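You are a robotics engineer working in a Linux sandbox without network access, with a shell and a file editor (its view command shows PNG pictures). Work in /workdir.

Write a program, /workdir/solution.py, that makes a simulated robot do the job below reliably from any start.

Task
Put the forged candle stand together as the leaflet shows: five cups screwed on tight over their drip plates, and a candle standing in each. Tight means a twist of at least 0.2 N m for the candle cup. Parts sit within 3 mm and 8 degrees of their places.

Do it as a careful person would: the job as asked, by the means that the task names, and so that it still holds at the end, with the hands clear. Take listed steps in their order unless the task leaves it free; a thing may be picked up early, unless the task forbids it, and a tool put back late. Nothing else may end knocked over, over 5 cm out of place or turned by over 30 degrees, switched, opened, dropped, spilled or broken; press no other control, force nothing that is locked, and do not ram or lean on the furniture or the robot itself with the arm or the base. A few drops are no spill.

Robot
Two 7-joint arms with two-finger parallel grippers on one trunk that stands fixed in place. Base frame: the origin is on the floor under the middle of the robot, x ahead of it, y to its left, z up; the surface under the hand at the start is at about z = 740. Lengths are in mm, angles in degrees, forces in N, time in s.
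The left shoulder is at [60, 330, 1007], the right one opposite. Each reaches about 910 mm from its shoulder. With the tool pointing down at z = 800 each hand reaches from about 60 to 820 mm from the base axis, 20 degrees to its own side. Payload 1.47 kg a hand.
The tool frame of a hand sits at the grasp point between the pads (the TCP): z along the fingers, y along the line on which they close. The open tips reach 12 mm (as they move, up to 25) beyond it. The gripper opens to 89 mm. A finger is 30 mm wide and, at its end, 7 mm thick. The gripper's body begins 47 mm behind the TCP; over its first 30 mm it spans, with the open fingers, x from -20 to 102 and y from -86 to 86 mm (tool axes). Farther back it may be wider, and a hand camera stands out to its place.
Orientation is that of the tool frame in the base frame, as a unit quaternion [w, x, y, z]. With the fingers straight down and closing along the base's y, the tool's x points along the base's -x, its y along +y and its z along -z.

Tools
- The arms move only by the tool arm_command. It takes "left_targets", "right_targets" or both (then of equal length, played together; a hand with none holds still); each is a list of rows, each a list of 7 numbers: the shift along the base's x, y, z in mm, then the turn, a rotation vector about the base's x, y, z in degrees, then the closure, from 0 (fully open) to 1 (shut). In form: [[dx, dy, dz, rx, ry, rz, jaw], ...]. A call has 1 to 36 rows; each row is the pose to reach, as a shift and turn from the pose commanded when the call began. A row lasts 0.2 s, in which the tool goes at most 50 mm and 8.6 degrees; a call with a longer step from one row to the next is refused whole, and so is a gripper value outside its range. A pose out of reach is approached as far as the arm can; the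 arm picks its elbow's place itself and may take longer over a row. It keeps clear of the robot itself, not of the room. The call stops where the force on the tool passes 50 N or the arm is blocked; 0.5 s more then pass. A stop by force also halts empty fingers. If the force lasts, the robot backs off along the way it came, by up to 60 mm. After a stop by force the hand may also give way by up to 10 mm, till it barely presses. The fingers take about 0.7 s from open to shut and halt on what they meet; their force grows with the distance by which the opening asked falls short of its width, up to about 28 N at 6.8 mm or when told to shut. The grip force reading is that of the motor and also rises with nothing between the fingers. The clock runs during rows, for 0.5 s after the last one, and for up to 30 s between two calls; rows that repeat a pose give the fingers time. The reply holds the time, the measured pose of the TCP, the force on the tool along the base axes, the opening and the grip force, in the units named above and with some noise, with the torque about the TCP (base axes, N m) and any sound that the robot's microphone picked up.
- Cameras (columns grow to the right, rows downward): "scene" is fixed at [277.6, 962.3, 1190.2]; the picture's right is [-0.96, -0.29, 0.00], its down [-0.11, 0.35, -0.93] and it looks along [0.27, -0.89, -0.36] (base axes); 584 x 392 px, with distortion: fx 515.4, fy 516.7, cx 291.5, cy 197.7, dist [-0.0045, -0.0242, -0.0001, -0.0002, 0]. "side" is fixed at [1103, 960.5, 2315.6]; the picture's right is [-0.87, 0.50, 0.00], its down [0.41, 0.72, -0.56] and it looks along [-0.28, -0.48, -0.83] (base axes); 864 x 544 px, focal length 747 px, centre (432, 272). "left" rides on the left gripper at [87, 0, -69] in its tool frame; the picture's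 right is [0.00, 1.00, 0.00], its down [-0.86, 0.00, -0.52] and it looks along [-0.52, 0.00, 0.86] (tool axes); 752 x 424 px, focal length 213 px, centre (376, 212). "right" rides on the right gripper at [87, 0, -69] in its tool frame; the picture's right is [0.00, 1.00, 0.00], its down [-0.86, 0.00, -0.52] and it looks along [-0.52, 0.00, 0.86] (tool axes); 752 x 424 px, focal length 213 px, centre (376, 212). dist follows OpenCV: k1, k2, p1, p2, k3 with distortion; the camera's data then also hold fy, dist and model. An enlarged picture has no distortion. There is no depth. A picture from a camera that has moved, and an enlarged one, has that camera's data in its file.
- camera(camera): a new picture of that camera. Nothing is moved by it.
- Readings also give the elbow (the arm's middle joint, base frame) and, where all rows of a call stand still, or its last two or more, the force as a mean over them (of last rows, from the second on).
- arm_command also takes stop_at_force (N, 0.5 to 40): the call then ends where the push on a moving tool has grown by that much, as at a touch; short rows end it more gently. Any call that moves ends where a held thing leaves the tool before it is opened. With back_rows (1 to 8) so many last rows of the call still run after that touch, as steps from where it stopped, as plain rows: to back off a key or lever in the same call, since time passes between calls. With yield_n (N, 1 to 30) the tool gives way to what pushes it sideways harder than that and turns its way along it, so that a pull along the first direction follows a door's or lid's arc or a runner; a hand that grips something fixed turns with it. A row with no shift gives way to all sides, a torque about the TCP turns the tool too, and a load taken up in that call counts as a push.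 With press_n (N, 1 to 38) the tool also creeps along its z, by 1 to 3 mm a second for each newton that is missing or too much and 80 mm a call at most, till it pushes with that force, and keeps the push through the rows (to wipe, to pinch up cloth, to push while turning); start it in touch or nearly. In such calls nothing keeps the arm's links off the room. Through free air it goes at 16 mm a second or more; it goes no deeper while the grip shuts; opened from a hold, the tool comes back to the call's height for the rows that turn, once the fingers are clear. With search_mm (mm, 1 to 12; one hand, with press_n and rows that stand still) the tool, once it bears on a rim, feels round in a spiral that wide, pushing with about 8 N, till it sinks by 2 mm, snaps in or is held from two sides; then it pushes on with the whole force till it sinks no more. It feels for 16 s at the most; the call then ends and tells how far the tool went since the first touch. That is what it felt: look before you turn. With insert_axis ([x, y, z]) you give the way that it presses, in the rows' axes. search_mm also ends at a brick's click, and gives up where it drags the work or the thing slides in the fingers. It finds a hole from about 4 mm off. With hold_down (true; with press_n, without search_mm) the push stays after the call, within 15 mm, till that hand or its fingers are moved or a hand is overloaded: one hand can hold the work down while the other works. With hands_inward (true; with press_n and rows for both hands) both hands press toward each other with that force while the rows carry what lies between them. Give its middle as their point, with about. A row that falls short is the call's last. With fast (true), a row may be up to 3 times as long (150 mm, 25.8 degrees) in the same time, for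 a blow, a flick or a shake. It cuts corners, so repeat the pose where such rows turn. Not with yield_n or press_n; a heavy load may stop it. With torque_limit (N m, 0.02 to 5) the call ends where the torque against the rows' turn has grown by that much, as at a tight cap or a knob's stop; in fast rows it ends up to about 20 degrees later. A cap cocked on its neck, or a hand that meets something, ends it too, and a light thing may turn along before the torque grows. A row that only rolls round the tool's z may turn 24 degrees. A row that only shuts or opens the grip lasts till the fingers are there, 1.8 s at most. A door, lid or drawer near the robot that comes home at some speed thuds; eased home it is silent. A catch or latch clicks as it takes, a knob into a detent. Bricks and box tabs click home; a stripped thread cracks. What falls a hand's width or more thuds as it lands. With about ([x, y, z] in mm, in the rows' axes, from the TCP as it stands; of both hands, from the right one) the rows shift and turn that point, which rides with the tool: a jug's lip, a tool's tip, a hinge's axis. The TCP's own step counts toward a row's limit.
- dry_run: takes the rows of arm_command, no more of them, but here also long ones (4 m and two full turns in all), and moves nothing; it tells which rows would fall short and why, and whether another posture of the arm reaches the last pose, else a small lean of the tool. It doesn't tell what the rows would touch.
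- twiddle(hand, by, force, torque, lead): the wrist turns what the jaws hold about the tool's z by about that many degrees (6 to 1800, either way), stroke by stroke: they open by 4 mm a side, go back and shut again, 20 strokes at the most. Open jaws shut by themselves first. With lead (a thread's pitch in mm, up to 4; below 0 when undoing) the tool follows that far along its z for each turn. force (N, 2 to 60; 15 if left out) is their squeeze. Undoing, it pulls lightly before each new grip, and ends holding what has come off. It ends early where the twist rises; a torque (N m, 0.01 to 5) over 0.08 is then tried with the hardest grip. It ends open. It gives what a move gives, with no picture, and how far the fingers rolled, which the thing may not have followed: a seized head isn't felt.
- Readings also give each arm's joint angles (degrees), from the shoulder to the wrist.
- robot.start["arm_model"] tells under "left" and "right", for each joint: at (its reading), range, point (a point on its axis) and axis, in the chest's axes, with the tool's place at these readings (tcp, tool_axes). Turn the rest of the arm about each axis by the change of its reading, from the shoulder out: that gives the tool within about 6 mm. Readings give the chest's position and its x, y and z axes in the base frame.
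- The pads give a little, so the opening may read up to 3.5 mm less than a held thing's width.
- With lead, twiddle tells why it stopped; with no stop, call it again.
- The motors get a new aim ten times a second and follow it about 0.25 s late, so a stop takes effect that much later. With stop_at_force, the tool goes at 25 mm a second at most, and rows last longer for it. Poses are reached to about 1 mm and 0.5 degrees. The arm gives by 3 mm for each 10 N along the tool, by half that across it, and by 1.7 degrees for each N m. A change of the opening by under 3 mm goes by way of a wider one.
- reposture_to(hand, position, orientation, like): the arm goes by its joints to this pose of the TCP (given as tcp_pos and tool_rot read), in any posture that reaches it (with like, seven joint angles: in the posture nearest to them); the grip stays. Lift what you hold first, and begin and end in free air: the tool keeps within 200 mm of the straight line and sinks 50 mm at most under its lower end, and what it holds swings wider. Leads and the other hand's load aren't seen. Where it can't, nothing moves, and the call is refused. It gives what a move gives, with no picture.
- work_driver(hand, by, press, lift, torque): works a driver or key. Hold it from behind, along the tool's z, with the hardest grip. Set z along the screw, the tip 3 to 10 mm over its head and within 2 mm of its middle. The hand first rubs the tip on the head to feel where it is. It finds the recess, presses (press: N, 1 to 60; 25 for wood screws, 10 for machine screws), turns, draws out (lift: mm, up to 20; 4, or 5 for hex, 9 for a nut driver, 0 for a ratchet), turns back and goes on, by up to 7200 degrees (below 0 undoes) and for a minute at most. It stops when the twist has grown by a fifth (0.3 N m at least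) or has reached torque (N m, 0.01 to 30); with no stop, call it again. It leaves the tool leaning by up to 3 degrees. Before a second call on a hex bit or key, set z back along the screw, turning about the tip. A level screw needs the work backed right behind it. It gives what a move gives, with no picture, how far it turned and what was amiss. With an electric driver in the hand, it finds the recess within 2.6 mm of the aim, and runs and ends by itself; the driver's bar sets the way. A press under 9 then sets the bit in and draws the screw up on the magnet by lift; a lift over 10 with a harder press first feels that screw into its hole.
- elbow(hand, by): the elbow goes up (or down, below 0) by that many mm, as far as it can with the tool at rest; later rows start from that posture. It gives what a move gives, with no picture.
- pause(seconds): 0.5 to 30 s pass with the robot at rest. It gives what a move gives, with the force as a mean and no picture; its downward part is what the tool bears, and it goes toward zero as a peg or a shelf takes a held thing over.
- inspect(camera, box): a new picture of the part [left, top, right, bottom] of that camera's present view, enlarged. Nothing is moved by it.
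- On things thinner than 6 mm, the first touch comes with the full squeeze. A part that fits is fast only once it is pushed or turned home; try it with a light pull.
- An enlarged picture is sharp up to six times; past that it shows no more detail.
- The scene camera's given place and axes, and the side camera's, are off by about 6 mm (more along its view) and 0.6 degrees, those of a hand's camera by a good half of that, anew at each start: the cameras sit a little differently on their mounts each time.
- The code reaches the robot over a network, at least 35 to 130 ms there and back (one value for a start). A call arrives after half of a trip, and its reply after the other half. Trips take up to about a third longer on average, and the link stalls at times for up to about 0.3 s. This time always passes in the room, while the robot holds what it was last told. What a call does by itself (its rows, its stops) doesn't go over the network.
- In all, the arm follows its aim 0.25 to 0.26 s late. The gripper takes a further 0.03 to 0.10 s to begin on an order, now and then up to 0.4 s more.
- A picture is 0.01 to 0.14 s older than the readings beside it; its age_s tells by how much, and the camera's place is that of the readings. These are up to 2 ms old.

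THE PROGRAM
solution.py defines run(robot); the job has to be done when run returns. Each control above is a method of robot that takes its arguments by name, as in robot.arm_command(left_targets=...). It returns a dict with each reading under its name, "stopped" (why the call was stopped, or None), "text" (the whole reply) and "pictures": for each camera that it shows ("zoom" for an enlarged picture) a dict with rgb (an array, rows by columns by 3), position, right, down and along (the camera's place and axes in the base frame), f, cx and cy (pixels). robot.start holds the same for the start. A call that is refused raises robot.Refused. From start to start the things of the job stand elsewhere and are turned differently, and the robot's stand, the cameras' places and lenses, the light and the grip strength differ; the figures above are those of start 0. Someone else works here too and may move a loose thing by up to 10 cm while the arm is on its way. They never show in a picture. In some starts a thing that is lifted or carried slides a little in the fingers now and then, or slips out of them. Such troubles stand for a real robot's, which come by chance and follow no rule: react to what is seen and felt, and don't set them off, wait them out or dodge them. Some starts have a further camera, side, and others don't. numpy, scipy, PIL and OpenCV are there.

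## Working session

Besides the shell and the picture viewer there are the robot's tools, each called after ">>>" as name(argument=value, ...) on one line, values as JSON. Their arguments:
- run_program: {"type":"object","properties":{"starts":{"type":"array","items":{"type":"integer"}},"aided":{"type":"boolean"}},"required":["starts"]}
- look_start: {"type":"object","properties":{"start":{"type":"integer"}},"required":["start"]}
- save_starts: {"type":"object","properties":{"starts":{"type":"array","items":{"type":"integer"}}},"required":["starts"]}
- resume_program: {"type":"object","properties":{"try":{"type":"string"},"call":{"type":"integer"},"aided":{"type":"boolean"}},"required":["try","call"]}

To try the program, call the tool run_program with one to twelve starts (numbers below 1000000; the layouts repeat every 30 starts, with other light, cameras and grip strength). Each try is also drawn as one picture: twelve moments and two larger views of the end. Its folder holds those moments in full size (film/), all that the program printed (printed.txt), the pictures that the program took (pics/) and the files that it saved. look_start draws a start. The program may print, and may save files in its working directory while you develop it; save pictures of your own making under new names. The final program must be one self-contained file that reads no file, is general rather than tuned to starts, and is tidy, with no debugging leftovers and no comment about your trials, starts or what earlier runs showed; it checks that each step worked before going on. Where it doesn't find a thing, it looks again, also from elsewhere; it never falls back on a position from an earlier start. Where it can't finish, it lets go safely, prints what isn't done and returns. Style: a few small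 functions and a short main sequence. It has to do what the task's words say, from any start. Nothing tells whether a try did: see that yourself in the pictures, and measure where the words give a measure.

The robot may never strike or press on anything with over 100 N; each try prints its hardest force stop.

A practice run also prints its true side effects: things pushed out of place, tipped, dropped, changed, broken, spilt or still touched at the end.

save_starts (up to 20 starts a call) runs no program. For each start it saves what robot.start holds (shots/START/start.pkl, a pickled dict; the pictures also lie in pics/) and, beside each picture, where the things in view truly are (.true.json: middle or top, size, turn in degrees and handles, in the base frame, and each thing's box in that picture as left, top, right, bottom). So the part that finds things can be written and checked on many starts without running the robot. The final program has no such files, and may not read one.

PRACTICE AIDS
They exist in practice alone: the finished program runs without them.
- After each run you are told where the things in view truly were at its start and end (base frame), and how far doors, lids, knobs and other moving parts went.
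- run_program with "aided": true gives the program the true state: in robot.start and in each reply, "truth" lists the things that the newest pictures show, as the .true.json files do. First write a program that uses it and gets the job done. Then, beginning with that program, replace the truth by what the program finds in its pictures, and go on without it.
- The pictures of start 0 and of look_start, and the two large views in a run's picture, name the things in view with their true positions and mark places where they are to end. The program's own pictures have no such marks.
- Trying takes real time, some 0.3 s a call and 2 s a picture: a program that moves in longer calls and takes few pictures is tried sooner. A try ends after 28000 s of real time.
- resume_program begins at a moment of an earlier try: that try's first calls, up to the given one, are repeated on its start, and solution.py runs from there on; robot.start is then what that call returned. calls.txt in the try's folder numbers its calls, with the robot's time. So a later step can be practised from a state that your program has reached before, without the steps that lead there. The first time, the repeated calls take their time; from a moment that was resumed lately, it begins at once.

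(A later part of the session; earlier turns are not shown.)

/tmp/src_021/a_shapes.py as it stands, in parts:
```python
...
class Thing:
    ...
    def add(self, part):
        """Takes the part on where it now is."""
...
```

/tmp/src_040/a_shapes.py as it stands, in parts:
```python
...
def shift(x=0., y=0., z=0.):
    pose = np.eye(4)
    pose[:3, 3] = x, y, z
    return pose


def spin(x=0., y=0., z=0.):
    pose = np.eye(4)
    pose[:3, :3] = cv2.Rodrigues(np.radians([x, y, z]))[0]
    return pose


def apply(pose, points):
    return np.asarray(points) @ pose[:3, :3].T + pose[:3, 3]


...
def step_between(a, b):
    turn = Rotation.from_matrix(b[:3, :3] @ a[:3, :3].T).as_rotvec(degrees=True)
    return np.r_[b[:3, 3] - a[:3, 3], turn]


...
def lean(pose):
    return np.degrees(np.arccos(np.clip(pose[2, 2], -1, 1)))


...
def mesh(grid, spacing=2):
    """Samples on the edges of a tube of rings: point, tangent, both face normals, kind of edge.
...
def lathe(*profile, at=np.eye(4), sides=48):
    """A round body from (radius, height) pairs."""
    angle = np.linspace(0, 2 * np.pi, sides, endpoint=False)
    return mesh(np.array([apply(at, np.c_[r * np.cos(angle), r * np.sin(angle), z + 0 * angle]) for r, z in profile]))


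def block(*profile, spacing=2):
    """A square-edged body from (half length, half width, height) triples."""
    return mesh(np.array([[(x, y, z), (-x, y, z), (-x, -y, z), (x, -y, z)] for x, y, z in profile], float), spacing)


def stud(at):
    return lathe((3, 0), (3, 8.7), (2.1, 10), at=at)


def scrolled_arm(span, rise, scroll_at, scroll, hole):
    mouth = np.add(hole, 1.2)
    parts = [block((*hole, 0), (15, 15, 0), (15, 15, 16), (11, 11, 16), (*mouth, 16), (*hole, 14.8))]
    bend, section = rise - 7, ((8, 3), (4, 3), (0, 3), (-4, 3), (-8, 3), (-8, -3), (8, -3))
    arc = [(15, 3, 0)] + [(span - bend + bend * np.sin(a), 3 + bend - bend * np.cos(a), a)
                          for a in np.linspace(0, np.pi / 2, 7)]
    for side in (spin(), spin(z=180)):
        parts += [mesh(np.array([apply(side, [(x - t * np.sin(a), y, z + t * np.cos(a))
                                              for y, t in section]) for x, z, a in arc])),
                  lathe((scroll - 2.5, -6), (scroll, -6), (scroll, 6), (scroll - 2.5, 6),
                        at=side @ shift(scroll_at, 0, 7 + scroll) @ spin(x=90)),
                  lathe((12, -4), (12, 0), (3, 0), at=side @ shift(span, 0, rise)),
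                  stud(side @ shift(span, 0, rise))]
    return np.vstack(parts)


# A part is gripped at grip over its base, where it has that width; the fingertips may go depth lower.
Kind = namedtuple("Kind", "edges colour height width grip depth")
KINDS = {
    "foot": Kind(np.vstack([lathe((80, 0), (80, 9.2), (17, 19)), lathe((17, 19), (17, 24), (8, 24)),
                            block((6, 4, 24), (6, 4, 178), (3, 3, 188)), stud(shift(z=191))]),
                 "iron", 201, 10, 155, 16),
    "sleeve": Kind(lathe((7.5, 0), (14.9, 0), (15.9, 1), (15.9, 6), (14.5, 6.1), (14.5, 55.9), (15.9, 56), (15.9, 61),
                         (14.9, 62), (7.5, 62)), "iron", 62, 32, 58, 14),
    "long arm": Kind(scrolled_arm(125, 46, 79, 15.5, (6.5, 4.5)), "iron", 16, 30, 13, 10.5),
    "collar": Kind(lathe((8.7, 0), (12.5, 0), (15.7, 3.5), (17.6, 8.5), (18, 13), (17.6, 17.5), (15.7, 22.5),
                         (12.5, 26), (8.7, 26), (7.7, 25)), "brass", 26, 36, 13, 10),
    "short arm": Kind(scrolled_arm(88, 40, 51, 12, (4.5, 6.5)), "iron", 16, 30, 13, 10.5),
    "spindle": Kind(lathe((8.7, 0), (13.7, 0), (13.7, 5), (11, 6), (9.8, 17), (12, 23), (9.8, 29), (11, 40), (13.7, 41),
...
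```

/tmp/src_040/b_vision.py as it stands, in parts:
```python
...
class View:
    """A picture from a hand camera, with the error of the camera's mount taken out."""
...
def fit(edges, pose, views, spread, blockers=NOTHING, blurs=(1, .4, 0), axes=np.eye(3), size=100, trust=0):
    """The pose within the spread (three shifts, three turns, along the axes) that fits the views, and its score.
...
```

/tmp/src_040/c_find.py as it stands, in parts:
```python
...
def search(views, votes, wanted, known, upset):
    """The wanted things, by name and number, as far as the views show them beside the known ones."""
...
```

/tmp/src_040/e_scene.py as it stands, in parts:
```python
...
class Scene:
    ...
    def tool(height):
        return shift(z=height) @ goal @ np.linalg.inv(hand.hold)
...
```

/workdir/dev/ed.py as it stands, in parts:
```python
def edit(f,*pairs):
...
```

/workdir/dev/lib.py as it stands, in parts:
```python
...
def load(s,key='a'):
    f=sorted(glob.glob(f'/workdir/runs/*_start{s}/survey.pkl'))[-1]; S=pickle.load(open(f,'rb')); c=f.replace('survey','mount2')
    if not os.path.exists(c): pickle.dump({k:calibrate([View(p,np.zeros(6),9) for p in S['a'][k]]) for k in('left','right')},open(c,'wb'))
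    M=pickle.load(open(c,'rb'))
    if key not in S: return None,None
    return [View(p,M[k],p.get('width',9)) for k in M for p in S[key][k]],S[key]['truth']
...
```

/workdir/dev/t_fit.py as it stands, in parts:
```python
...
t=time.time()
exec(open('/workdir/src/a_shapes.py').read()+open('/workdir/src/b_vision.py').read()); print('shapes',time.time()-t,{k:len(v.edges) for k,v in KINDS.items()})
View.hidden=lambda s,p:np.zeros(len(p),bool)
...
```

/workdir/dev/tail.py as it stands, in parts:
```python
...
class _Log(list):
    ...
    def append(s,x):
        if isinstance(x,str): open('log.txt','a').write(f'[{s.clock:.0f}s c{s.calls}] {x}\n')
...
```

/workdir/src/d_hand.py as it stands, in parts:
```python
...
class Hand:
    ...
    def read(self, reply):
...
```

View /tmp/m.png

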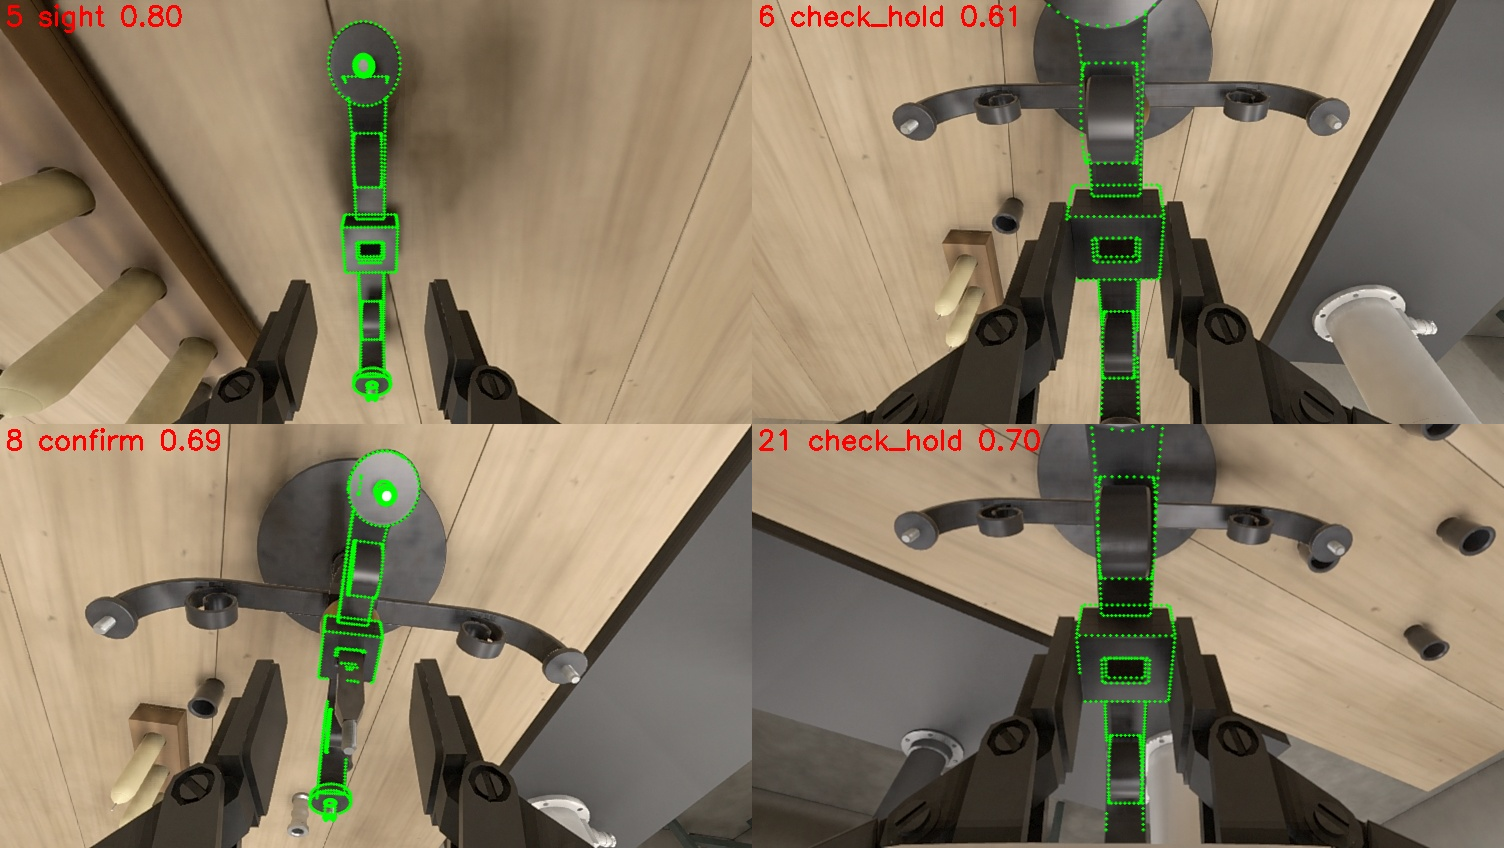

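```bash
cd /workdir && cat > dev/t_arm.py <<'E'
import sys; sys.path.insert(0,'/workdir/dev')
from lib import *
name=sys.argv[1]; n0=len(KINDS[name].edges)
D=[]
for f in sorted(glob.glob('/workdir/runs/04[01]_*/fits/0[0-3]?.pkl')):
    who,edges,pose,d,spread,blockers,kw,p,sc,_=pickle.load(open(f,'rb'))
    if who in('check_hold','confirm','sight') and len(edges)==n0 and sc>.5 and lean(p)<10 and abs(step_between(pose,p)).max()<5:
        v=View.__new__(View); v.__dict__.update(d); v.rgb=cv2.imdecode(v.rgb,1); v.fields={}
        D.append((who,pose,v,spread,blockers,kw))
D=[d for w,n in(('check_hold',8),('confirm',6),('sight',4)) for d in [d for d in D if d[0]==w][:n]]
def model(span,rise,at,scroll,bar,sw,hub,seat,thick,sz,bend,hh):
    hole=(6.5,4.5) if name=='long arm' else (4.5,6.5); mouth=np.add(hole,1.2)
    parts=[block((*hole,0),(hub,hub,0),(hub,hub,hh),(11,11,hh),(*mouth,hh),(*hole,hh-1.2))]
    t=thick; section=((bar,t),(bar/2,t),(0,t),(-bar/2,t),(-bar,t),(-bar,-t),(bar,-t))
    arc=[(hub,t,0)]+[(span-bend+bend*np.sin(a),t+bend-bend*np.cos(a),a) for a in np.linspace(0,np.pi/2,7)]
    for side in (spin(),spin(z=180)):
        parts+=[mesh(np.array([apply(side,[(x-t*np.sin(a),y,z+t*np.cos(a)) for y,t in section]) for x,z,a in arc])),
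            lathe((scroll-2.5,-sw),(scroll,-sw),(scroll,sw),(scroll-2.5,sw),at=side@shift(at,0,sz+scroll)@spin(x=90)),
            lathe((seat,-4),(seat,0),(3,0),at=side@shift(span,0,rise)),stud(side@shift(span,0,rise))]
    return np.vstack(parts)
P=dict(zip('span rise at scroll bar sw hub seat thick sz bend hh'.split(),(125,46,79,15.5,8,6,15,12,3,7,39,16) if name=='long arm' else (88,40,51,12,8,6,15,12,3,7,33,16)))
def total(P,show=False):
    e=model(**P); R={}
    for who,pose,v,spread,blockers,kw in D:
        p,sc=fit(e,pose,[v],spread,blockers,**dict(kw,size=40)); st=step_between(pose,p)
        R.setdefault(who,[]).append((sc,*(st[:3]@v.tool[:3,:3]),*(st[3:]@v.tool[:3,:3])))
    if show:
        for k,r in R.items(): print('  ',k,len(r),np.mean(r,0),np.std(r,0)[1:4],flush=True)
    return np.mean([r[0] for v in R.values() for r in v])
best=total(P,True)
for rnd in range(2):
    for k,s in dict(bar=.5,sw=.5,scroll=.75,at=1,sz=1,hub=.5,seat=.5,thick=.5,bend=2,hh=1).items():
        for sg in (-1,1):
            moved=False
            while (t:=total(Q:=dict(P,**{k:P[k]+sg*s/(1+rnd)})))>best+.002: best,P,moved=t,Q,True
            if moved: break
    print(name,round(best,3),P,flush=True)
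total(P,True)
E
(OMP_NUM_THREADS=1 timeout 560 python3 dev/t_arm.py "short arm" > /tmp/sa.txt 2>&1 & OMP_NUM_THREADS=1 timeout 560 python3 dev/t_arm.py "long arm" > /tmp/la.txt 2>&1; wait); cat /tmp/sa.txt /tmp/la.txt
```

```text
   check_hold 8 [ 0.63  0.68  0.   -0.7   0.05  0.74 -0.02] [1.3 0.2 1. ]
   confirm 6 [ 0.66 -1.25 -0.66  1.41  0.4  -0.87 -0.12] [0.51 0.93 0.61]
   sight 4 [ 0.79  0.1   0.08  0.01 -0.    0.    0.1 ] [0.23 0.37 0.01]
short arm 0.785 {'span': 88, 'rise': 40, 'at': 51, 'scroll': 12, 'bar': 8.5, 'sw': 5.5, 'hub': 15, 'seat': 11.5, 'thick': 3, 'sz': 7, 'bend': 31.0, 'hh': 16}
short arm 0.819 {'span': 88, 'rise': 40, 'at': 51, 'scroll': 12, 'bar': 8.75, 'sw': 5.5, 'hub': 15, 'seat': 11.5, 'thick': 2.5, 'sz': 7, 'bend': 29.0, 'hh': 16}
   check_hold 8 [ 0.83 -0.45  0.08 -0.06 -0.29 -0.41 -0.01] [1.04 0.11 0.49]
   confirm 6 [ 0.77 -0.83 -0.42  0.73  0.09 -0.62 -0.15] [0.3  0.66 0.36]
   sight 4 [0.86 0.06 0.12 0.01 0.   0.   0.1 ] [0.26 0.38 0.01]
   check_hold 8 [ 0.84  0.14  0.09  0.18 -0.05  0.82 -0.05] [1.05 0.27 1.01]
   confirm 6 [ 0.7   0.31 -0.19  0.21 -0.35 -0.15  0.18] [0.35 0.4  0.39]
   sight 4 [ 0.79  0.21 -0.07  0.06  0.04  0.   -0.01] [0.2  0.56 0.1 ]
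long arm 0.864 {'span': 125, 'rise': 46, 'at': 82.0, 'scroll': 14.75, 'bar': 8.5, 'sw': 6.5, 'hub': 15, 'seat': 12, 'thick': 3, 'sz': 8.0, 'bend': 39, 'hh': 16}
long arm 0.882 {'span': 125, 'rise': 46, 'at': 82.0, 'scroll': 14.75, 'bar': 8.75, 'sw': 6.5, 'hub': 15, 'seat': 12, 'thick': 2.75, 'sz': 8.0, 'bend': 38.0, 'hh': 16}
   check_hold 8 [ 0.93 -1.11  0.02  1.33  0.02  0.27  0.05] [1.34 0.19 0.75]
   confirm 6 [ 0.78  0.17 -0.45  0.07 -0.01 -0.22  0.13] [0.37 0.46 0.15]
   sight 4 [ 0.95  0.22 -0.34  0.06  0.02 -0.   -0.03] [0.23 0.33 0.1 ]
```

```bash
cd /workdir && python3 - <<'E'
s=open('dev/t_arm.py').read()
s=s[:s.index('best=total(P,True)')]+'''
P.update(dict(at=82,scroll=14.75,sz=8,bend=38) if name=='long arm' else dict(bend=29))
for Q in (dict(bar=9,thick=2.5,sw=6),dict(bar=8.75,thick=2.5,sw=6),dict(bar=9,thick=2.5,sw=6,seat=11.5),dict(bar=9,thick=2.5,sw=5.5),dict(bar=9,thick=2.5,sw=6.5),dict(bar=9,thick=2.5,sw=6,sz=7.5),dict(bar=9,thick=2.5,sw=6,bend=P['rise']-11),dict(bar=9,thick=2.5,sw=6,bend=P['rise']-6.5),dict(bar=9,thick=2.5,sw=6,at=P['at']+1),dict(bar=9,thick=2.5,sw=6,at=P['at']-1)):
    e=model(**dict(P,**Q)); R={}
    for who,pose,v,spread,blockers,kw in D:
        p,sc=fit(e,pose,[v],spread,blockers,**dict(kw,size=60)); st=step_between(pose,p)
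        R.setdefault(who,[]).append((sc,*(st[:3]@v.tool[:3,:3]),*(st[3:]@v.tool[:3,:3])))
    print(list(Q.items())[-1],Q['bar'],round(np.mean([r[0] for v in R.values() for r in v]),3),np.mean(R['check_hold'],0)[[0,1,3,5]],np.mean(R['confirm'],0)[[0,1,3]])
'''
open('dev/t_arm2.py','w').write(s)
E
(OMP_NUM_THREADS=1 timeout 560 python3 dev/t_arm2.py "short arm" > /tmp/sa.txt 2>&1 & OMP_NUM_THREADS=1 timeout 560 python3 dev/t_arm2.py "long arm" > /tmp/la.txt 2>&1; wait); cat /tmp/sa.txt; echo; cat /tmp/la.txt
```

```text
('sw', 6) 9 0.793 [ 0.78 -1.06  0.67 -0.5 ] [ 0.74 -1.75  1.9 ]
('sw', 6) 8.75 0.796 [ 0.8  -0.49 -0.1  -0.57] [ 0.73 -1.8   2.02]
('seat', 11.5) 9 0.8 [ 0.8  -0.88  0.59 -0.2 ] [ 0.76 -1.01  0.91]
('sw', 5.5) 9 0.798 [ 0.81 -0.97  0.47 -0.26] [ 0.73 -2.06  2.36]
('sw', 6.5) 9 0.778 [ 0.77 -1.1   0.68 -0.36] [ 0.73 -1.64  1.75]
('sz', 7.5) 9 0.787 [ 0.78 -1.17  0.69 -0.63] [ 0.73 -1.84  2.  ]
('bend', 29) 9 0.793 [ 0.78 -1.06  0.67 -0.5 ] [ 0.74 -1.75  1.9 ]
('bend', 33.5) 9 0.777 [ 0.77 -1.46  0.84 -0.89] [ 0.72 -1.76  1.94]
('at', 52) 9 0.793 [ 0.79 -1.72  1.09 -0.91] [ 0.73 -1.9   2.12]
('at', 50) 9 0.789 [ 0.78 -1.32  0.9  -0.91] [ 0.74 -2.35  2.72]

('sw', 6) 9 0.883 [ 0.91 -1.43  1.54  0.14] [0.8  0.13 0.09]
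('sw', 6) 8.75 0.887 [ 0.91 -1.06  1.11  0.24] [0.81 0.16 0.09]
('seat', 11.5) 9 0.878 [ 0.9  -1.41  1.49  0.09] [ 0.79  0.27 -0.22]
('sw', 5.5) 9 0.883 [ 0.9  -1.23  1.39  0.17] [0.81 0.17 0.12]
('sw', 6.5) 9 0.883 [ 0.92 -1.69  1.77  0.23] [0.78 0.13 0.16]
('sz', 7.5) 9 0.881 [ 0.9  -1.43  1.61  0.41] [0.81 0.13 0.18]
('bend', 35) 9 0.883 [ 0.9  -1.41  1.49  0.23] [0.8  0.15 0.1 ]
('bend', 39.5) 9 0.883 [ 0.9  -1.59  1.61 -0.08] [0.81 0.15 0.2 ]
('at', 83) 9 0.887 [ 0.93 -1.96  2.    0.03] [0.79 0.15 0.14]
('at', 81) 9 0.875 [ 0.87 -1.67  1.59 -0.16] [0.82 0.13 0.23]
```

```bash
cd /workdir && python3 - <<'E'
import sys
s=open('dev/t_arm.py').read()
s=s[:s.index('best=total(P,True)')]+'''
P.update(dict(at=82,scroll=14.75,sz=8.25,bend=35) if name=='long arm' else dict(bend=29))
P.update(bar=8.5,thick=2.5,sw=5.5,seat=11.5); print(total(P,True))
'''
open('dev/t_arm2.py','w').write(s)
E
(OMP_NUM_THREADS=1 python3 dev/t_arm2.py "short arm" > /tmp/sa.txt 2>&1 & OMP_NUM_THREADS=1 python3 dev/t_arm2.py "long arm" > /tmp/la.txt 2>&1; wait); cat /tmp/sa.txt /tmp/la.txt
python3 - <<'E'
import sys
sys.path.insert(0,'/workdir/dev')
from ed import edit
edit('src/a_shapes.py',
(("def scrolled_arm(","# A part is gripped"),'''def scrolled_arm(span, rise, scroll, radius, hole):
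    """A hub, and on each side a bent bar with a scroll and a seat."""
    mouth = np.add(hole, 1.2)
    parts = [block((*hole, 0), (15, 15, 0), (15, 15, 16), (11, 11, 16), (*mouth, 16), (*hole, 14.8))]
    bend, section = rise - 11, [(y, 2.5) for y in np.linspace(8.5, -8.5, 5)] + [(-8.5, -2.5), (8.5, -2.5)]
    arc = [(15, 2.5, 0)] + [(span - bend + bend * np.sin(a), 2.5 + bend - bend * np.cos(a), a)
                            for a in np.linspace(0, np.pi / 2, 7)]
    for side in (spin(), spin(z=180)):
        parts += [mesh(np.array([apply(side, [(x - t * np.sin(a), y, z + t * np.cos(a))
                                              for y, t in section]) for x, z, a in arc])),
                  lathe((radius - 2.5, -5.5), (radius, -5.5), (radius, 5.5), (radius - 2.5, 5.5),
                        at=side @ shift(*scroll) @ spin(x=90)),
                  lathe((11.5, -4), (11.5, 0), (3, 0), at=side @ shift(span, 0, rise)),
                  stud(side @ shift(span, 0, rise))]
    return np.vstack(parts)


'''),
("scrolled_arm(125, 46, 79, 15.5, (6.5, 4.5))","scrolled_arm(125, 46, (82, 0, 23), 14.75, (6.5, 4.5))"),
("scrolled_arm(88, 40, 51, 12, (4.5, 6.5))","scrolled_arm(88, 40, (51, 0, 19), 12, (4.5, 6.5))"))
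E
cd /workdir; sh dev/build.sh; cp -r src /tmp/src_045
```

```text
   check_hold 8 [ 0.78 -0.02  0.02 -0.48 -0.16 -0.22 -0.01] [1.04 0.12 0.46]
   confirm 6 [ 0.77 -0.86 -0.52  0.84  0.23 -0.62 -0.13] [0.29 0.74 0.43]
   sight 4 [0.82 0.08 0.11 0.01 0.   0.   0.11] [0.26 0.39 0.02]
0.7868124634736131
   check_hold 8 [ 0.9  -0.56  0.03  0.56 -0.07  0.14 -0.09] [0.97 0.07 0.73]
   confirm 6 [ 0.8   0.39 -0.4  -0.29  0.11  0.12  0.2 ] [0.48 0.47 0.52]
   sight 4 [ 0.9   0.23 -0.29  0.06  0.03 -0.   -0.03] [0.26 0.28 0.11]
0.8664830929434745
```

```bash
cd /workdir && grep -h "twiddle" runs/041_start83/log.txt | tail -7 | cut -c1-150; grep -h "twiddle" runs/041_start84/log.txt | head -3 | cut -c1-220; grep -h "confirm cup" runs/041_start83/log.txt | cut -c1-100; grep -B4 -A1 "TROUBLE" runs/041_start83/log.txt runs/041_start72/log.txt -h | cut -c1-150
```

```text
[1107s c383] twiddle  | fingers rolled: 1070.0 | strokes: 7 z 913.7
[1174s c384] twiddle  | fingers rolled: 900.0 | strokes: 6 z 914.0
[1236s c385] twiddle  | fingers rolled: 561.0 | strokes: 7 z 914.8
[1256s c386] twiddle  | fingers rolled: 21.0 | strokes: 2 | stopped: the twist at the wrist rose to the torque asked for z 915.6
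[1349s c405] twiddle  | fingers rolled: 1060.0 | strokes: 7 z 910.6
[1411s c406] twiddle  | fingers rolled: 599.0 | strokes: 6 z 910.9
[1439s c407] twiddle  | fingers rolled: 123.0 | strokes: 4 | stopped: the twist at the wrist rose to the torque asked for z 910.6
[651s c261] twiddle  | fingers rolled: 1070.0 | strokes: 8 | stopped: it turns too hard, or the strokes slip, at about 0.31 N m z 971.8
[672s c262] twiddle  | fingers rolled: 1.0 | strokes: 2 | stopped: the twist at the wrist rose to the torque asked for z 972.0
[761s c280] twiddle  | fingers rolled: 1060.0 | strokes: 7 z 947.8
[637s c271] confirm cup: score 1.00 off [0.2 0.1 0.8 0.  0.  0. ]
[908s c345] confirm cup: score 1.01 off [-0.   0.2  0.5  0.   0.   0. ]
[1026s c370] confirm cup: score 1.02 off [ 0.8 -0.2  0.4  0.   0.   0. ]
[1263s c391] confirm cup: score 1.05 off [ 0.4 -2.   0.6  0.   0.   0. ]
[1446s c412] confirm cup: score 0.94 off [0.8 2.  0.2 0.  0.  0. ]
[637s c271] confirm cup: score 1.00 off [0.2 0.1 0.8 0.  0.  0. ]
[637s c271] mount cup cpu 153
[637s c271] take cup right [ 751.1 -160.8  778.7] yaw 15 tilt 0
[646s c274]   fit#56 sight 0.90 at [ 750.6 -160.7  740. ] moved [-0.4  0.1  0.   0.   0.   0. ]
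[651s c277] TROUBLE the fingers missed the cup
[651s c277] free_hands  cpu 158
--
[100s c41] found 20 of 20 lacking {} lowest candle [361 314 745] 0 0.91; candle [436 103 745] 0 0.98
[100s c41] bring_foot_in  cpu 49
[100s c41] take collar right [532.1  47.9 767.2] yaw 45 tilt 0
[140s c44]   fit#1 sight 0.87 at [533.3  47.2 740. ] moved [ 1.1 -0.7  0.   0.   0.   0. ]
[145s c47] TROUBLE the fingers missed the collar
[145s c47] free_hands  cpu 68
```

>>> run_program(starts=[86,87,88,89,69,71,73,74,76])

```text
start 86: the program ran to its end; ended at 1710 s after 592 calls; force stops 0; side effects: none; picture: runs/045_start86/film.png
truly, at the start (base frame, mm): candle stand foot middle [723.0, 71.0, 840.0], turned -175.0 degrees; twisted sleeve middle [631.0, -111.0, 771.0], turned 122.0 degrees; long scrolled arm middle [932.0, 311.0, 768.0], turned 131.0 degrees; brass collar middle [591.0, 14.0, 753.0], turned 85.0 degrees; short scrolled arm middle [727.0, 299.0, 765.0], turned -101.0 degrees; bright spindle middle [420.0, 363.0, 763.0], turned -74.0 degrees; drip plate middle [726.0, -180.0, 760.0], turned -93.0 degrees; candle middle [592.0, 475.0, 791.0], turned -88.0 degrees; drip plate middle [721.0, -270.0, 760.0], turned -93.0 degrees; candle middle [594.0, 419.0, 791.0], turned -88.0 degrees; drip plate middle [716.0, -360.0, 760.0], turned -93.0 degrees; candle middle [596.0, 363.0, 791.0], turned -88.0 degrees; drip plate middle [803.0, -230.0, 760.0], turned -93.0 degrees; candle middle [599.0, 308.0, 791.0], turned -88.0 degrees; drip plate middle [798.0, -319.0, 760.0], turned -93.0 degrees; candle middle [601.0, 252.0, 791.0], turned -88.0 degrees
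truly, at the end (base frame, mm): candle stand foot middle [440.0, -1.0, 840.0], turned -175.0 degrees; twisted sleeve middle [440.0, -1.0, 795.0], turned 138.0 degrees; long scrolled arm middle [440.0, -2.0, 854.0], turned -176.0 degrees; brass collar middle [440.0, -1.0, 855.0], turned 80.0 degrees; short scrolled arm middle [440.0, -2.0, 893.0], turned 94.0 degrees; bright spindle middle [440.0, -1.0, 907.0], turned -114.0 degrees; drip plate middle [440.0, -1.0, 934.0], turned -72.0 degrees; candle middle [440.0, -1.0, 990.0], turned -145.0 degrees; drip plate middle [434.0, 86.0, 912.0], turned -40.0 degrees; candle middle [434.0, 86.0, 968.0], turned 172.0 degrees; drip plate middle [448.0, -88.0, 912.0], turned -40.0 degrees; candle middle [448.0, -89.0, 968.0], turned -83.0 degrees; drip plate middle [564.0, 8.0, 876.0], turned 34.0 degrees; candle middle [565.0, 8.0, 932.0], turned -68.0 degrees; drip plate middle [317.0, -11.0, 876.0], turned -101.0 degrees; candle middle [316.0, -11.0, 932.0], turned -98.0 degrees
Trouble: the cup left the fingers
The candle stand is together.

start 87: the program ran to its end; ended at 1488 s after 513 calls; force stops 0; side effects: none; picture: runs/045_start87/film.png
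truly, at the start (base frame, mm): candle stand foot middle [708.0, 38.0, 840.0], turned -74.0 degrees; twisted sleeve middle [569.0, 86.0, 771.0], turned 173.0 degrees; long scrolled arm middle [770.0, 357.0, 768.0], turned -86.0 degrees; brass collar middle [858.0, 190.0, 753.0], turned -56.0 degrees; short scrolled arm middle [585.0, 278.0, 765.0], turned -119.0 degrees; bright spindle middle [635.0, 501.0, 763.0], turned -75.0 degrees; drip plate middle [675.0, -144.0, 760.0], turned -95.0 degrees; candle middle [433.0, 325.0, 791.0], turned -89.0 degrees; drip plate middle [668.0, -234.0, 760.0], turned -95.0 degrees; candle middle [434.0, 269.0, 791.0], turned -89.0 degrees; drip plate middle [660.0, -324.0, 760.0], turned -95.0 degrees; candle middle [434.0, 213.0, 791.0], turned -89.0 degrees; drip plate middle [751.0, -196.0, 760.0], turned -95.0 degrees; candle middle [435.0, 157.0, 791.0], turned -89.0 degrees; drip plate middle [744.0, -285.0, 760.0], turned -95.0 degrees; candle middle [435.0, 101.0, 791.0], turned -89.0 degrees
truly, at the end (base frame, mm): candle stand foot middle [402.0, -62.0, 840.0], turned -74.0 degrees; twisted sleeve middle [403.0, -62.0, 795.0], turned 171.0 degrees; long scrolled arm middle [402.0, -62.0, 854.0], turned -75.0 degrees; brass collar middle [401.0, -63.0, 855.0], turned -89.0 degrees; short scrolled arm middle [402.0, -62.0, 893.0], turned -164.0 degrees; bright spindle middle [402.0, -63.0, 907.0], turned -135.0 degrees; drip plate middle [402.0, -62.0, 934.0], turned -77.0 degrees; candle middle [403.0, -62.0, 990.0], turned -135.0 degrees; drip plate middle [486.0, -38.0, 912.0], turned -77.0 degrees; candle middle [486.0, -38.0, 968.0], turned -119.0 degrees; drip plate middle [318.0, -86.0, 912.0], turned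 -45.0 degrees; candle middle [317.0, -86.0, 968.0], turned -104.0 degrees; drip plate middle [436.0, -182.0, 876.0], turned -65.0 degrees; candle middle [436.0, -183.0, 932.0], turned -119.0 degrees; drip plate middle [369.0, 58.0, 876.0], turned -66.0 degrees; candle middle [369.0, 58.0, 932.0], turned -88.0 degrees
The candle stand is together.

start 88: the program ran to its end; ended at 1479 s after 510 calls; force stops 0; side effects: none; picture: runs/045_start88/film.png
truly, at the start (base frame, mm): candle stand foot middle [616.0, -55.0, 840.0], turned 177.0 degrees; twisted sleeve middle [552.0, 107.0, 771.0], turned 87.0 degrees; long scrolled arm middle [838.0, 258.0, 768.0], turned -79.0 degrees; brass collar middle [544.0, 370.0, 753.0], turned 172.0 degrees; short scrolled arm middle [693.0, 435.0, 765.0], turned -125.0 degrees; bright spindle middle [737.0, 64.0, 763.0], turned 68.0 degrees; drip plate middle [673.0, -243.0, 760.0], turned -89.0 degrees; candle middle [424.0, 302.0, 791.0], turned -94.0 degrees; drip plate middle [674.0, -333.0, 760.0], turned -89.0 degrees; candle middle [421.0, 246.0, 791.0], turned -94.0 degrees; drip plate middle [675.0, -423.0, 760.0], turned -89.0 degrees; candle middle [417.0, 190.0, 791.0], turned -94.0 degrees; drip plate middle [753.0, -287.0, 760.0], turned -89.0 degrees; candle middle [414.0, 134.0, 791.0], turned -94.0 degrees; drip plate middle [755.0, -377.0, 760.0], turned -89.0 degrees; candle middle [410.0, 78.0, 791.0], turned -94.0 degrees
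truly, at the end (base frame, mm): candle stand foot middle [380.0, -80.0, 840.0], turned 177.0 degrees; twisted sleeve middle [380.0, -79.0, 795.0], turned 94.0 degrees; long scrolled arm middle [380.0, -80.0, 854.0], turned -2.0 degrees; brass collar middle [380.0, -80.0, 855.0], turned 135.0 degrees; short scrolled arm middle [380.0, -80.0, 893.0], turned 87.0 degrees; bright spindle middle [380.0, -80.0, 907.0], turned 88.0 degrees; drip plate middle [380.0, -80.0, 934.0], turned -61.0 degrees; candle middle [380.0, -80.0, 990.0], turned -142.0 degrees; drip plate middle [385.0, 8.0, 912.0], turned -33.0 degrees; candle middle [384.0, 9.0, 968.0], turned -112.0 degrees; drip plate middle [376.0, -167.0, 912.0], turned -32.0 degrees; candle middle [376.0, -167.0, 968.0], turned -134.0 degrees; drip plate middle [505.0, -86.0, 876.0], turned -62.0 degrees; candle middle [505.0, -86.0, 932.0], turned -126.0 degrees; drip plate middle [255.0, -74.0, 876.0], turned -50.0 degrees; candle middle [255.0, -74.0, 932.0], turned -97.0 degrees
Trouble: the fingers missed the spindle
The candle stand is together.

start 89: the program ran to its end; ended at 1833 s after 631 calls; force stops 0; side effects: none; picture: runs/045_start89/film.png
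truly, at the start (base frame, mm): candle stand foot middle [722.0, -5.0, 840.0], turned -171.0 degrees; twisted sleeve middle [515.0, 392.0, 771.0], turned -68.0 degrees; long scrolled arm middle [762.0, 368.0, 768.0], turned -97.0 degrees; brass collar middle [580.0, 103.0, 753.0], turned -66.0 degrees; short scrolled arm middle [686.0, 327.0, 765.0], turned -82.0 degrees; bright spindle middle [872.0, 388.0, 763.0], turned 36.0 degrees; drip plate middle [643.0, -157.0, 760.0], turned -79.0 degrees; candle middle [607.0, 492.0, 791.0], turned -91.0 degrees; drip plate middle [659.0, -245.0, 760.0], turned -79.0 degrees; candle middle [606.0, 436.0, 791.0], turned -91.0 degrees; drip plate middle [676.0, -333.0, 760.0], turned -79.0 degrees; candle middle [605.0, 380.0, 791.0], turned -91.0 degrees; drip plate middle [730.0, -186.0, 760.0], turned -79.0 degrees; candle middle [603.0, 324.0, 791.0], turned -91.0 degrees; drip plate middle [746.0, -274.0, 760.0], turned -79.0 degrees; candle middle [602.0, 268.0, 791.0], turned -91.0 degrees
truly, at the end (base frame, mm): candle stand foot middle [439.0, -20.0, 840.0], turned -171.0 degrees; twisted sleeve middle [439.0, -20.0, 795.0], turned -85.0 degrees; long scrolled arm middle [439.0, -20.0, 854.0], turned -171.0 degrees; brass collar middle [439.0, -20.0, 855.0], turned -84.0 degrees; short scrolled arm middle [439.0, -20.0, 893.0], turned 98.0 degrees; bright spindle middle [438.0, -20.0, 907.0], turned -126.0 degrees; drip plate middle [439.0, -20.0, 934.0], turned -51.0 degrees; candle middle [439.0, -20.0, 990.0], turned -142.0 degrees; drip plate middle [426.0, 66.0, 912.0], turned -36.0 degrees; candle middle [426.0, 67.0, 968.0], turned -172.0 degrees; drip plate middle [315.0, -40.0, 876.0], turned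 -27.0 degrees; candle middle [452.0, -107.0, 968.0], turned 173.0 degrees; drip plate middle [452.0, -106.0, 912.0], turned -56.0 degrees; candle middle [563.0, -1.0, 932.0], turned -81.0 degrees; drip plate middle [562.0, -1.0, 876.0], turned -87.0 degrees; candle middle [316.0, -40.0, 932.0], turned -97.0 degrees
Trouble: the sleeve left the fingers
Trouble: stopped in row 1 (left hand): the held thing left the tool; the commanded pose is now the measured one
Trouble: the spindle left the fingers
Trouble: no hand can take the spindle
The candle stand is together.

start 69: the program ran to its end; ended at 1565 s after 489 calls; force stops 0; side effects: none; picture: runs/045_start69/film.png
truly, at the start (base frame, mm): candle stand foot middle [737.0, -33.0, 840.0], turned -91.0 degrees; twisted sleeve middle [703.0, 152.0, 771.0], turned -115.0 degrees; long scrolled arm middle [814.0, 260.0, 768.0], turned 115.0 degrees; brass collar middle [522.0, -73.0, 753.0], turned -134.0 degrees; short scrolled arm middle [563.0, 339.0, 765.0], turned -110.0 degrees; bright spindle middle [664.0, 331.0, 763.0], turned -179.0 degrees; drip plate middle [568.0, -208.0, 760.0], turned -79.0 degrees; candle middle [410.0, 329.0, 791.0], turned -81.0 degrees; drip plate middle [585.0, -296.0, 760.0], turned -79.0 degrees; candle middle [419.0, 273.0, 791.0], turned -81.0 degrees; drip plate middle [601.0, -384.0, 760.0], turned -79.0 degrees; candle middle [427.0, 218.0, 791.0], turned -81.0 degrees; drip plate middle [655.0, -237.0, 760.0], turned -79.0 degrees; candle middle [436.0, 163.0, 791.0], turned -81.0 degrees; drip plate middle [672.0, -325.0, 760.0], turned -79.0 degrees; candle middle [444.0, 107.0, 791.0], turned -81.0 degrees
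truly, at the end (base frame, mm): candle stand foot middle [419.0, -19.0, 840.0], turned -150.0 degrees; twisted sleeve middle [418.0, -19.0, 795.0], turned -135.0 degrees; long scrolled arm middle [419.0, -19.0, 854.0], turned -151.0 degrees; brass collar middle [419.0, -18.0, 855.0], turned -123.0 degrees; short scrolled arm middle [419.0, -18.0, 893.0], turned 118.0 degrees; bright spindle middle [419.0, -18.0, 907.0], turned 134.0 degrees; drip plate middle [419.0, -18.0, 934.0], turned -46.0 degrees; candle middle [419.0, -18.0, 990.0], turned -126.0 degrees; drip plate middle [460.0, -95.0, 912.0], turned -6.0 degrees; candle middle [460.0, -95.0, 968.0], turned -111.0 degrees; drip plate middle [311.0, -79.0, 876.0], turned -20.0 degrees; candle middle [378.0, 60.0, 968.0], turned -96.0 degrees; drip plate middle [378.0, 59.0, 912.0], turned -15.0 degrees; candle middle [310.0, -79.0, 932.0], turned -96.0 degrees; drip plate middle [528.0, 43.0, 876.0], turned -36.0 degrees; candle middle [529.0, 43.0, 932.0], turned -156.0 degrees
The candle stand is together.

start 71: the program ran to its end; ended at 1542 s after 519 calls; force stops 0; side effects: none; picture: runs/045_start71/film.png
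truly, at the start (base frame, mm): candle stand foot middle [454.0, -36.0, 840.0], turned -153.0 degrees; twisted sleeve middle [761.0, 64.0, 771.0], turned -23.0 degrees; long scrolled arm middle [814.0, 277.0, 768.0], turned -101.0 degrees; brass collar middle [477.0, 160.0, 753.0], turned -110.0 degrees; short scrolled arm middle [680.0, 327.0, 765.0], turned -106.0 degrees; bright spindle middle [493.0, 394.0, 763.0], turned -15.0 degrees; drip plate middle [612.0, -212.0, 760.0], turned -90.0 degrees; candle middle [556.0, 380.0, 791.0], turned -85.0 degrees; drip plate middle [612.0, -302.0, 760.0], turned -90.0 degrees; candle middle [561.0, 324.0, 791.0], turned -85.0 degrees; drip plate middle [613.0, -392.0, 760.0], turned -90.0 degrees; candle middle [565.0, 269.0, 791.0], turned -85.0 degrees; drip plate middle [692.0, -257.0, 760.0], turned -90.0 degrees; candle middle [570.0, 213.0, 791.0], turned -85.0 degrees; drip plate middle [693.0, -347.0, 760.0], turned -90.0 degrees; candle middle [574.0, 157.0, 791.0], turned -85.0 degrees
truly, at the end (base frame, mm): candle stand foot middle [445.0, -24.0, 840.0], turned -153.0 degrees; twisted sleeve middle [445.0, -24.0, 795.0], turned -52.0 degrees; long scrolled arm middle [446.0, -25.0, 854.0], turned -152.0 degrees; brass collar middle [445.0, -24.0, 855.0], turned -134.0 degrees; short scrolled arm middle [445.0, -24.0, 893.0], turned 118.0 degrees; bright spindle middle [446.0, -25.0, 907.0], turned -78.0 degrees; drip plate middle [446.0, -24.0, 934.0], turned -62.0 degrees; candle middle [446.0, -25.0, 990.0], turned -132.0 degrees; drip plate middle [405.0, 54.0, 912.0], turned -17.0 degrees; candle middle [404.0, 53.0, 968.0], turned -74.0 degrees; drip plate middle [336.0, -83.0, 876.0], turned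 -33.0 degrees; candle middle [487.0, -102.0, 968.0], turned -90.0 degrees; drip plate middle [486.0, -101.0, 912.0], turned -18.0 degrees; candle middle [556.0, 33.0, 932.0], turned -73.0 degrees; drip plate middle [557.0, 33.0, 876.0], turned -48.0 degrees; candle middle [335.0, -83.0, 932.0], turned -104.0 degrees
Trouble: the cup is not where it was
The candle stand is together.

start 73: the program ran to its end; ended at 1509 s after 501 calls; force stops 0; side effects: none; picture: runs/045_start73/film.png
truly, at the start (base frame, mm): candle stand foot middle [647.0, 151.0, 840.0], turned -87.0 degrees; twisted sleeve middle [451.0, 295.0, 771.0], turned 22.0 degrees; long scrolled arm middle [696.0, 588.0, 768.0], turned 80.0 degrees; brass collar middle [448.0, 521.0, 753.0], turned -102.0 degrees; short scrolled arm middle [793.0, 125.0, 765.0], turned 83.0 degrees; bright spindle middle [729.0, 366.0, 763.0], turned -27.0 degrees; drip plate middle [682.0, -82.0, 760.0], turned -87.0 degrees; candle middle [537.0, 513.0, 791.0], turned -79.0 degrees; drip plate middle [686.0, -171.0, 760.0], turned -87.0 degrees; candle middle [548.0, 458.0, 791.0], turned -79.0 degrees; drip plate middle [690.0, -261.0, 760.0], turned -87.0 degrees; candle middle [558.0, 403.0, 791.0], turned -79.0 degrees; drip plate middle [764.0, -123.0, 760.0], turned -87.0 degrees; candle middle [569.0, 348.0, 791.0], turned -79.0 degrees; drip plate middle [768.0, -213.0, 760.0], turned -87.0 degrees; candle middle [580.0, 293.0, 791.0], turned -79.0 degrees
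truly, at the end (base frame, mm): candle stand foot middle [439.0, -20.0, 840.0], turned -88.0 degrees; twisted sleeve middle [439.0, -20.0, 795.0], turned -22.0 degrees; long scrolled arm middle [439.0, -20.0, 854.0], turned -88.0 degrees; brass collar middle [439.0, -21.0, 855.0], turned -179.0 degrees; short scrolled arm middle [439.0, -21.0, 893.0], turned -178.0 degrees; bright spindle middle [440.0, -21.0, 907.0], turned -70.0 degrees; drip plate middle [439.0, -21.0, 934.0], turned -69.0 degrees; candle middle [440.0, -21.0, 990.0], turned -137.0 degrees; drip plate middle [527.0, -18.0, 912.0], turned -70.0 degrees; candle middle [528.0, -18.0, 968.0], turned 179.0 degrees; drip plate middle [352.0, -23.0, 912.0], turned -58.0 degrees; candle middle [352.0, -24.0, 968.0], turned 164.0 degrees; drip plate middle [445.0, -145.0, 876.0], turned 110.0 degrees; candle middle [444.0, -145.0, 932.0], turned -91.0 degrees; drip plate middle [434.0, 104.0, 876.0], turned -145.0 degrees; candle middle [435.0, 104.0, 932.0], turned -61.0 degrees
The candle stand is together.

start 74: the program ran to its end; ended at 1630 s after 552 calls; force stops 0; side effects: none; picture: runs/045_start74/film.png
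truly, at the start (base frame, mm): candle stand foot middle [684.0, -4.0, 840.0], turned 176.0 degrees; twisted sleeve middle [524.0, 128.0, 771.0], turned -114.0 degrees; long scrolled arm middle [715.0, 236.0, 768.0], turned 103.0 degrees; brass collar middle [762.0, 432.0, 753.0], turned -55.0 degrees; short scrolled arm middle [910.0, 363.0, 765.0], turned -115.0 degrees; bright spindle middle [341.0, 174.0, 763.0], turned -116.0 degrees; drip plate middle [688.0, -139.0, 760.0], turned -97.0 degrees; candle middle [525.0, 432.0, 791.0], turned -90.0 degrees; drip plate middle [677.0, -228.0, 760.0], turned -97.0 degrees; candle middle [525.0, 376.0, 791.0], turned -90.0 degrees; drip plate middle [665.0, -317.0, 760.0], turned -97.0 degrees; candle middle [525.0, 320.0, 791.0], turned -90.0 degrees; drip plate middle [762.0, -193.0, 760.0], turned -97.0 degrees; candle middle [525.0, 264.0, 791.0], turned -90.0 degrees; drip plate middle [750.0, -283.0, 760.0], turned -97.0 degrees; candle middle [525.0, 208.0, 791.0], turned -90.0 degrees
truly, at the end (base frame, mm): candle stand foot middle [381.0, -79.0, 840.0], turned 177.0 degrees; twisted sleeve middle [380.0, -79.0, 795.0], turned -120.0 degrees; long scrolled arm middle [381.0, -79.0, 854.0], turned 176.0 degrees; brass collar middle [381.0, -79.0, 855.0], turned -130.0 degrees; short scrolled arm middle [381.0, -79.0, 893.0], turned 86.0 degrees; bright spindle middle [381.0, -79.0, 907.0], turned -140.0 degrees; drip plate middle [382.0, -79.0, 934.0], turned -67.0 degrees; candle middle [381.0, -79.0, 990.0], turned -153.0 degrees; drip plate middle [387.0, 8.0, 912.0], turned -56.0 degrees; candle middle [387.0, 9.0, 968.0], turned 176.0 degrees; drip plate middle [375.0, -167.0, 912.0], turned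 -48.0 degrees; candle middle [375.0, -166.0, 968.0], turned -109.0 degrees; drip plate middle [505.0, -87.0, 876.0], turned -109.0 degrees; candle middle [505.0, -87.0, 932.0], turned -93.0 degrees; drip plate middle [257.0, -71.0, 876.0], turned -93.0 degrees; candle middle [256.0, -71.0, 932.0], turned -108.0 degrees
Trouble: the cup left the fingers
Trouble: stopped in row 3 (right hand): the held thing left the tool; the commanded pose is now the measured one
The candle stand is together.

start 76: the program ran to its end; ended at 1727 s after 582 calls; force stops 0; side effects: none; picture: runs/045_start76/film.png
truly, at the start (base frame, mm): candle stand foot middle [502.0, 154.0, 840.0], turned -175.0 degrees; twisted sleeve middle [572.0, -26.0, 771.0], turned -172.0 degrees; long scrolled arm middle [705.0, 429.0, 768.0], turned 88.0 degrees; brass collar middle [678.0, 203.0, 753.0], turned 124.0 degrees; short scrolled arm middle [819.0, 201.0, 765.0], turned -97.0 degrees; bright spindle middle [545.0, 393.0, 763.0], turned 78.0 degrees; drip plate middle [655.0, -50.0, 760.0], turned -90.0 degrees; candle middle [470.0, 533.0, 791.0], turned -89.0 degrees; drip plate middle [655.0, -140.0, 760.0], turned -90.0 degrees; candle middle [470.0, 477.0, 791.0], turned -89.0 degrees; drip plate middle [655.0, -230.0, 760.0], turned -90.0 degrees; candle middle [471.0, 421.0, 791.0], turned -89.0 degrees; drip plate middle [735.0, -95.0, 760.0], turned -90.0 degrees; candle middle [472.0, 365.0, 791.0], turned -89.0 degrees; drip plate middle [735.0, -185.0, 760.0], turned -90.0 degrees; candle middle [472.0, 309.0, 791.0], turned -89.0 degrees
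truly, at the end (base frame, mm): candle stand foot middle [401.0, 40.0, 840.0], turned -177.0 degrees; twisted sleeve middle [401.0, 39.0, 795.0], turned -154.0 degrees; long scrolled arm middle [401.0, 40.0, 854.0], turned 3.0 degrees; brass collar middle [402.0, 40.0, 855.0], turned 88.0 degrees; short scrolled arm middle [401.0, 40.0, 893.0], turned -87.0 degrees; bright spindle middle [402.0, 40.0, 907.0], turned 33.0 degrees; drip plate middle [402.0, 40.0, 934.0], turned -73.0 degrees; candle middle [402.0, 40.0, 990.0], turned -116.0 degrees; drip plate middle [397.0, 127.0, 912.0], turned -37.0 degrees; candle middle [398.0, 127.0, 968.0], turned -161.0 degrees; drip plate middle [406.0, -48.0, 912.0], turned -57.0 degrees; candle middle [406.0, -49.0, 968.0], turned 169.0 degrees; drip plate middle [525.0, 47.0, 876.0], turned -73.0 degrees; candle middle [527.0, 47.0, 932.0], turned -161.0 degrees; drip plate middle [277.0, 32.0, 876.0], turned -57.0 degrees; candle middle [277.0, 33.0, 932.0], turned -100.0 degrees
Trouble: the spindle left the fingers
Trouble: stopped in row 2 (left hand): the held thing left the tool; the commanded pose is now the measured one
Trouble: the spindle left the fingers
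The candle stand is together.
```

```bash
cd /workdir; python3 dev/sum.py 045 | cut -c1-150 | grep -v "lower cup"; grep -h "\] thread" runs/045_*/log.txt | python3 -c "
import sys,re,numpy as np,collections
D=collections.defaultdict(list)
for l in sys.stdin:
    m=re.search(r'thread (.*): (\w+) base (\S+) end (\S+) aside \[(.*?)\]',l)
    if m[2]!='True': print(l[:130].strip())
    else: D[m[1]].append([float(v) for v in m[5].split()][:2])
for k,v in D.items(): print(k,len(v),np.mean(v,0).round(1),np.std(v,0).round(1),np.abs(v).max(0))
"
```

```text
## 045_start69 [1565s c489] end cpu 253 rss 333
   low: look_ 1.11#11foot sight 0.83#62cup check 0.79#25shor line_ 0.65#64cup confi 0.71#15slee turns 1591 1105 1071 1085 1125
## 045_start71 [1542s c519] end cpu 292 rss 339
   [c266] TROUBLE the cup is not where it was
   low: look_ 1.03#0 sight 0.02#53cup check 0.48#37plat line_ 0.69#26spin confi 0.76#7slee turns 1233 1773 1114 1126 1085
## 045_start73 [1509s c501] end cpu 245 rss 307
   [c232] lower plate: entry 10 end -2.0 left 5.7 
   low: look_ 1.12#7foot sight 0.63#21shor check 0.76#23shor line_ 0.63#46plat confi 0.74#11slee turns 1224 1081 1297 1125 1423
## 045_start74 [1630s c552] end cpu 316 rss 333
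   [c329] found 9 of 9 cup [ 568 -302 754] 92 1.18*; cup [405 89 740] 0 0.93
   low: look_ 1.12#0 sight 0.76#24spin check 0.85#25spin line_ 0.67#50cup confi 0.64#9slee turns 1111 1271 1112 1105 1155
## 045_start76 [1727s c582] end cpu 405 rss 338
   low: look_ 1.15#3foot sight 0.75#16shor check 0.77#9long line_ 0.64#58cup confi 0.06#24spin turns 1724 1105 1233 1105 1051
## 045_start86 [1710s c592] end cpu 332 rss 314
   [c273] lower plate: entry 10 end -2.0 left 8.3 
   [c434] found 6 of 6 cup [ 488 -248 754] 92 1.22*; 
   low: look_ 1.18#7foot sight 0.75#26spin check 0.28#82cup line_ 0.62#73cup confi 0.07#79cup turns 1273 1105 1113 1121 1105
## 045_start87 [1488s c513] end cpu 226 rss 309
   [c205] lower plate: entry 10 end -2.0 left 10.6 
   [c211] lower plate: entry 10 end -2.0 left 10.8 
   [c217] lower plate: entry 10 end -2.0 left 11.2 
   [c223] lower plate: entry 10 end -2.0 left 10.5 
   [c229] lower plate: entry 10 end -2.0 left 10.5 
   low: look_ 1.19#9foot sight 0.81#87cand check 0.67#23shor line_ 0.60#32plat confi 0.72#13slee turns 1107 1265 1319 1055 1223
## 045_start88 [1479s c510] end cpu 294 rss 317
   [c159] TROUBLE the fingers missed the spindle
   low: look_ 1.18#0 sight 0.65#24spin check 0.60#46plat line_ 0.69#27spin confi 0.63#9slee turns 1111 1105 1121 1105 1080
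## 045_start89 [1833s c631] end cpu 543 rss 334
   [c273] found 16 of 16 spindle [863 348 753] 90 0.95*; 
   [c280] TROUBLE no hand can take the spindle
   [c319] found 16 of 16 spindle [786 324 753] 90 0.84*; 
   low: look_ 0.98#12foot sight 0.77#32spin check 0.80#33spin line_ 0.65#66cup confi 0.05#30spin turns 1233 1124 1106 1091 1075
sleeve 9 [ 0.1 -0.1] [0.6 0.5] [1.1 0.9]
long arm 9 [-0.2 -0.3] [0.7 0.4] [1.6 0.9]
collar 9 [-0.6  0.1] [0.8 0.4] [2.  0.6]
short arm 9 [0.3 0.1] [0.5 0.5] [0.8 1.1]
spindle 9 [ 0.6 -0.4] [0.4 0.4] [1.6 1.2]
```

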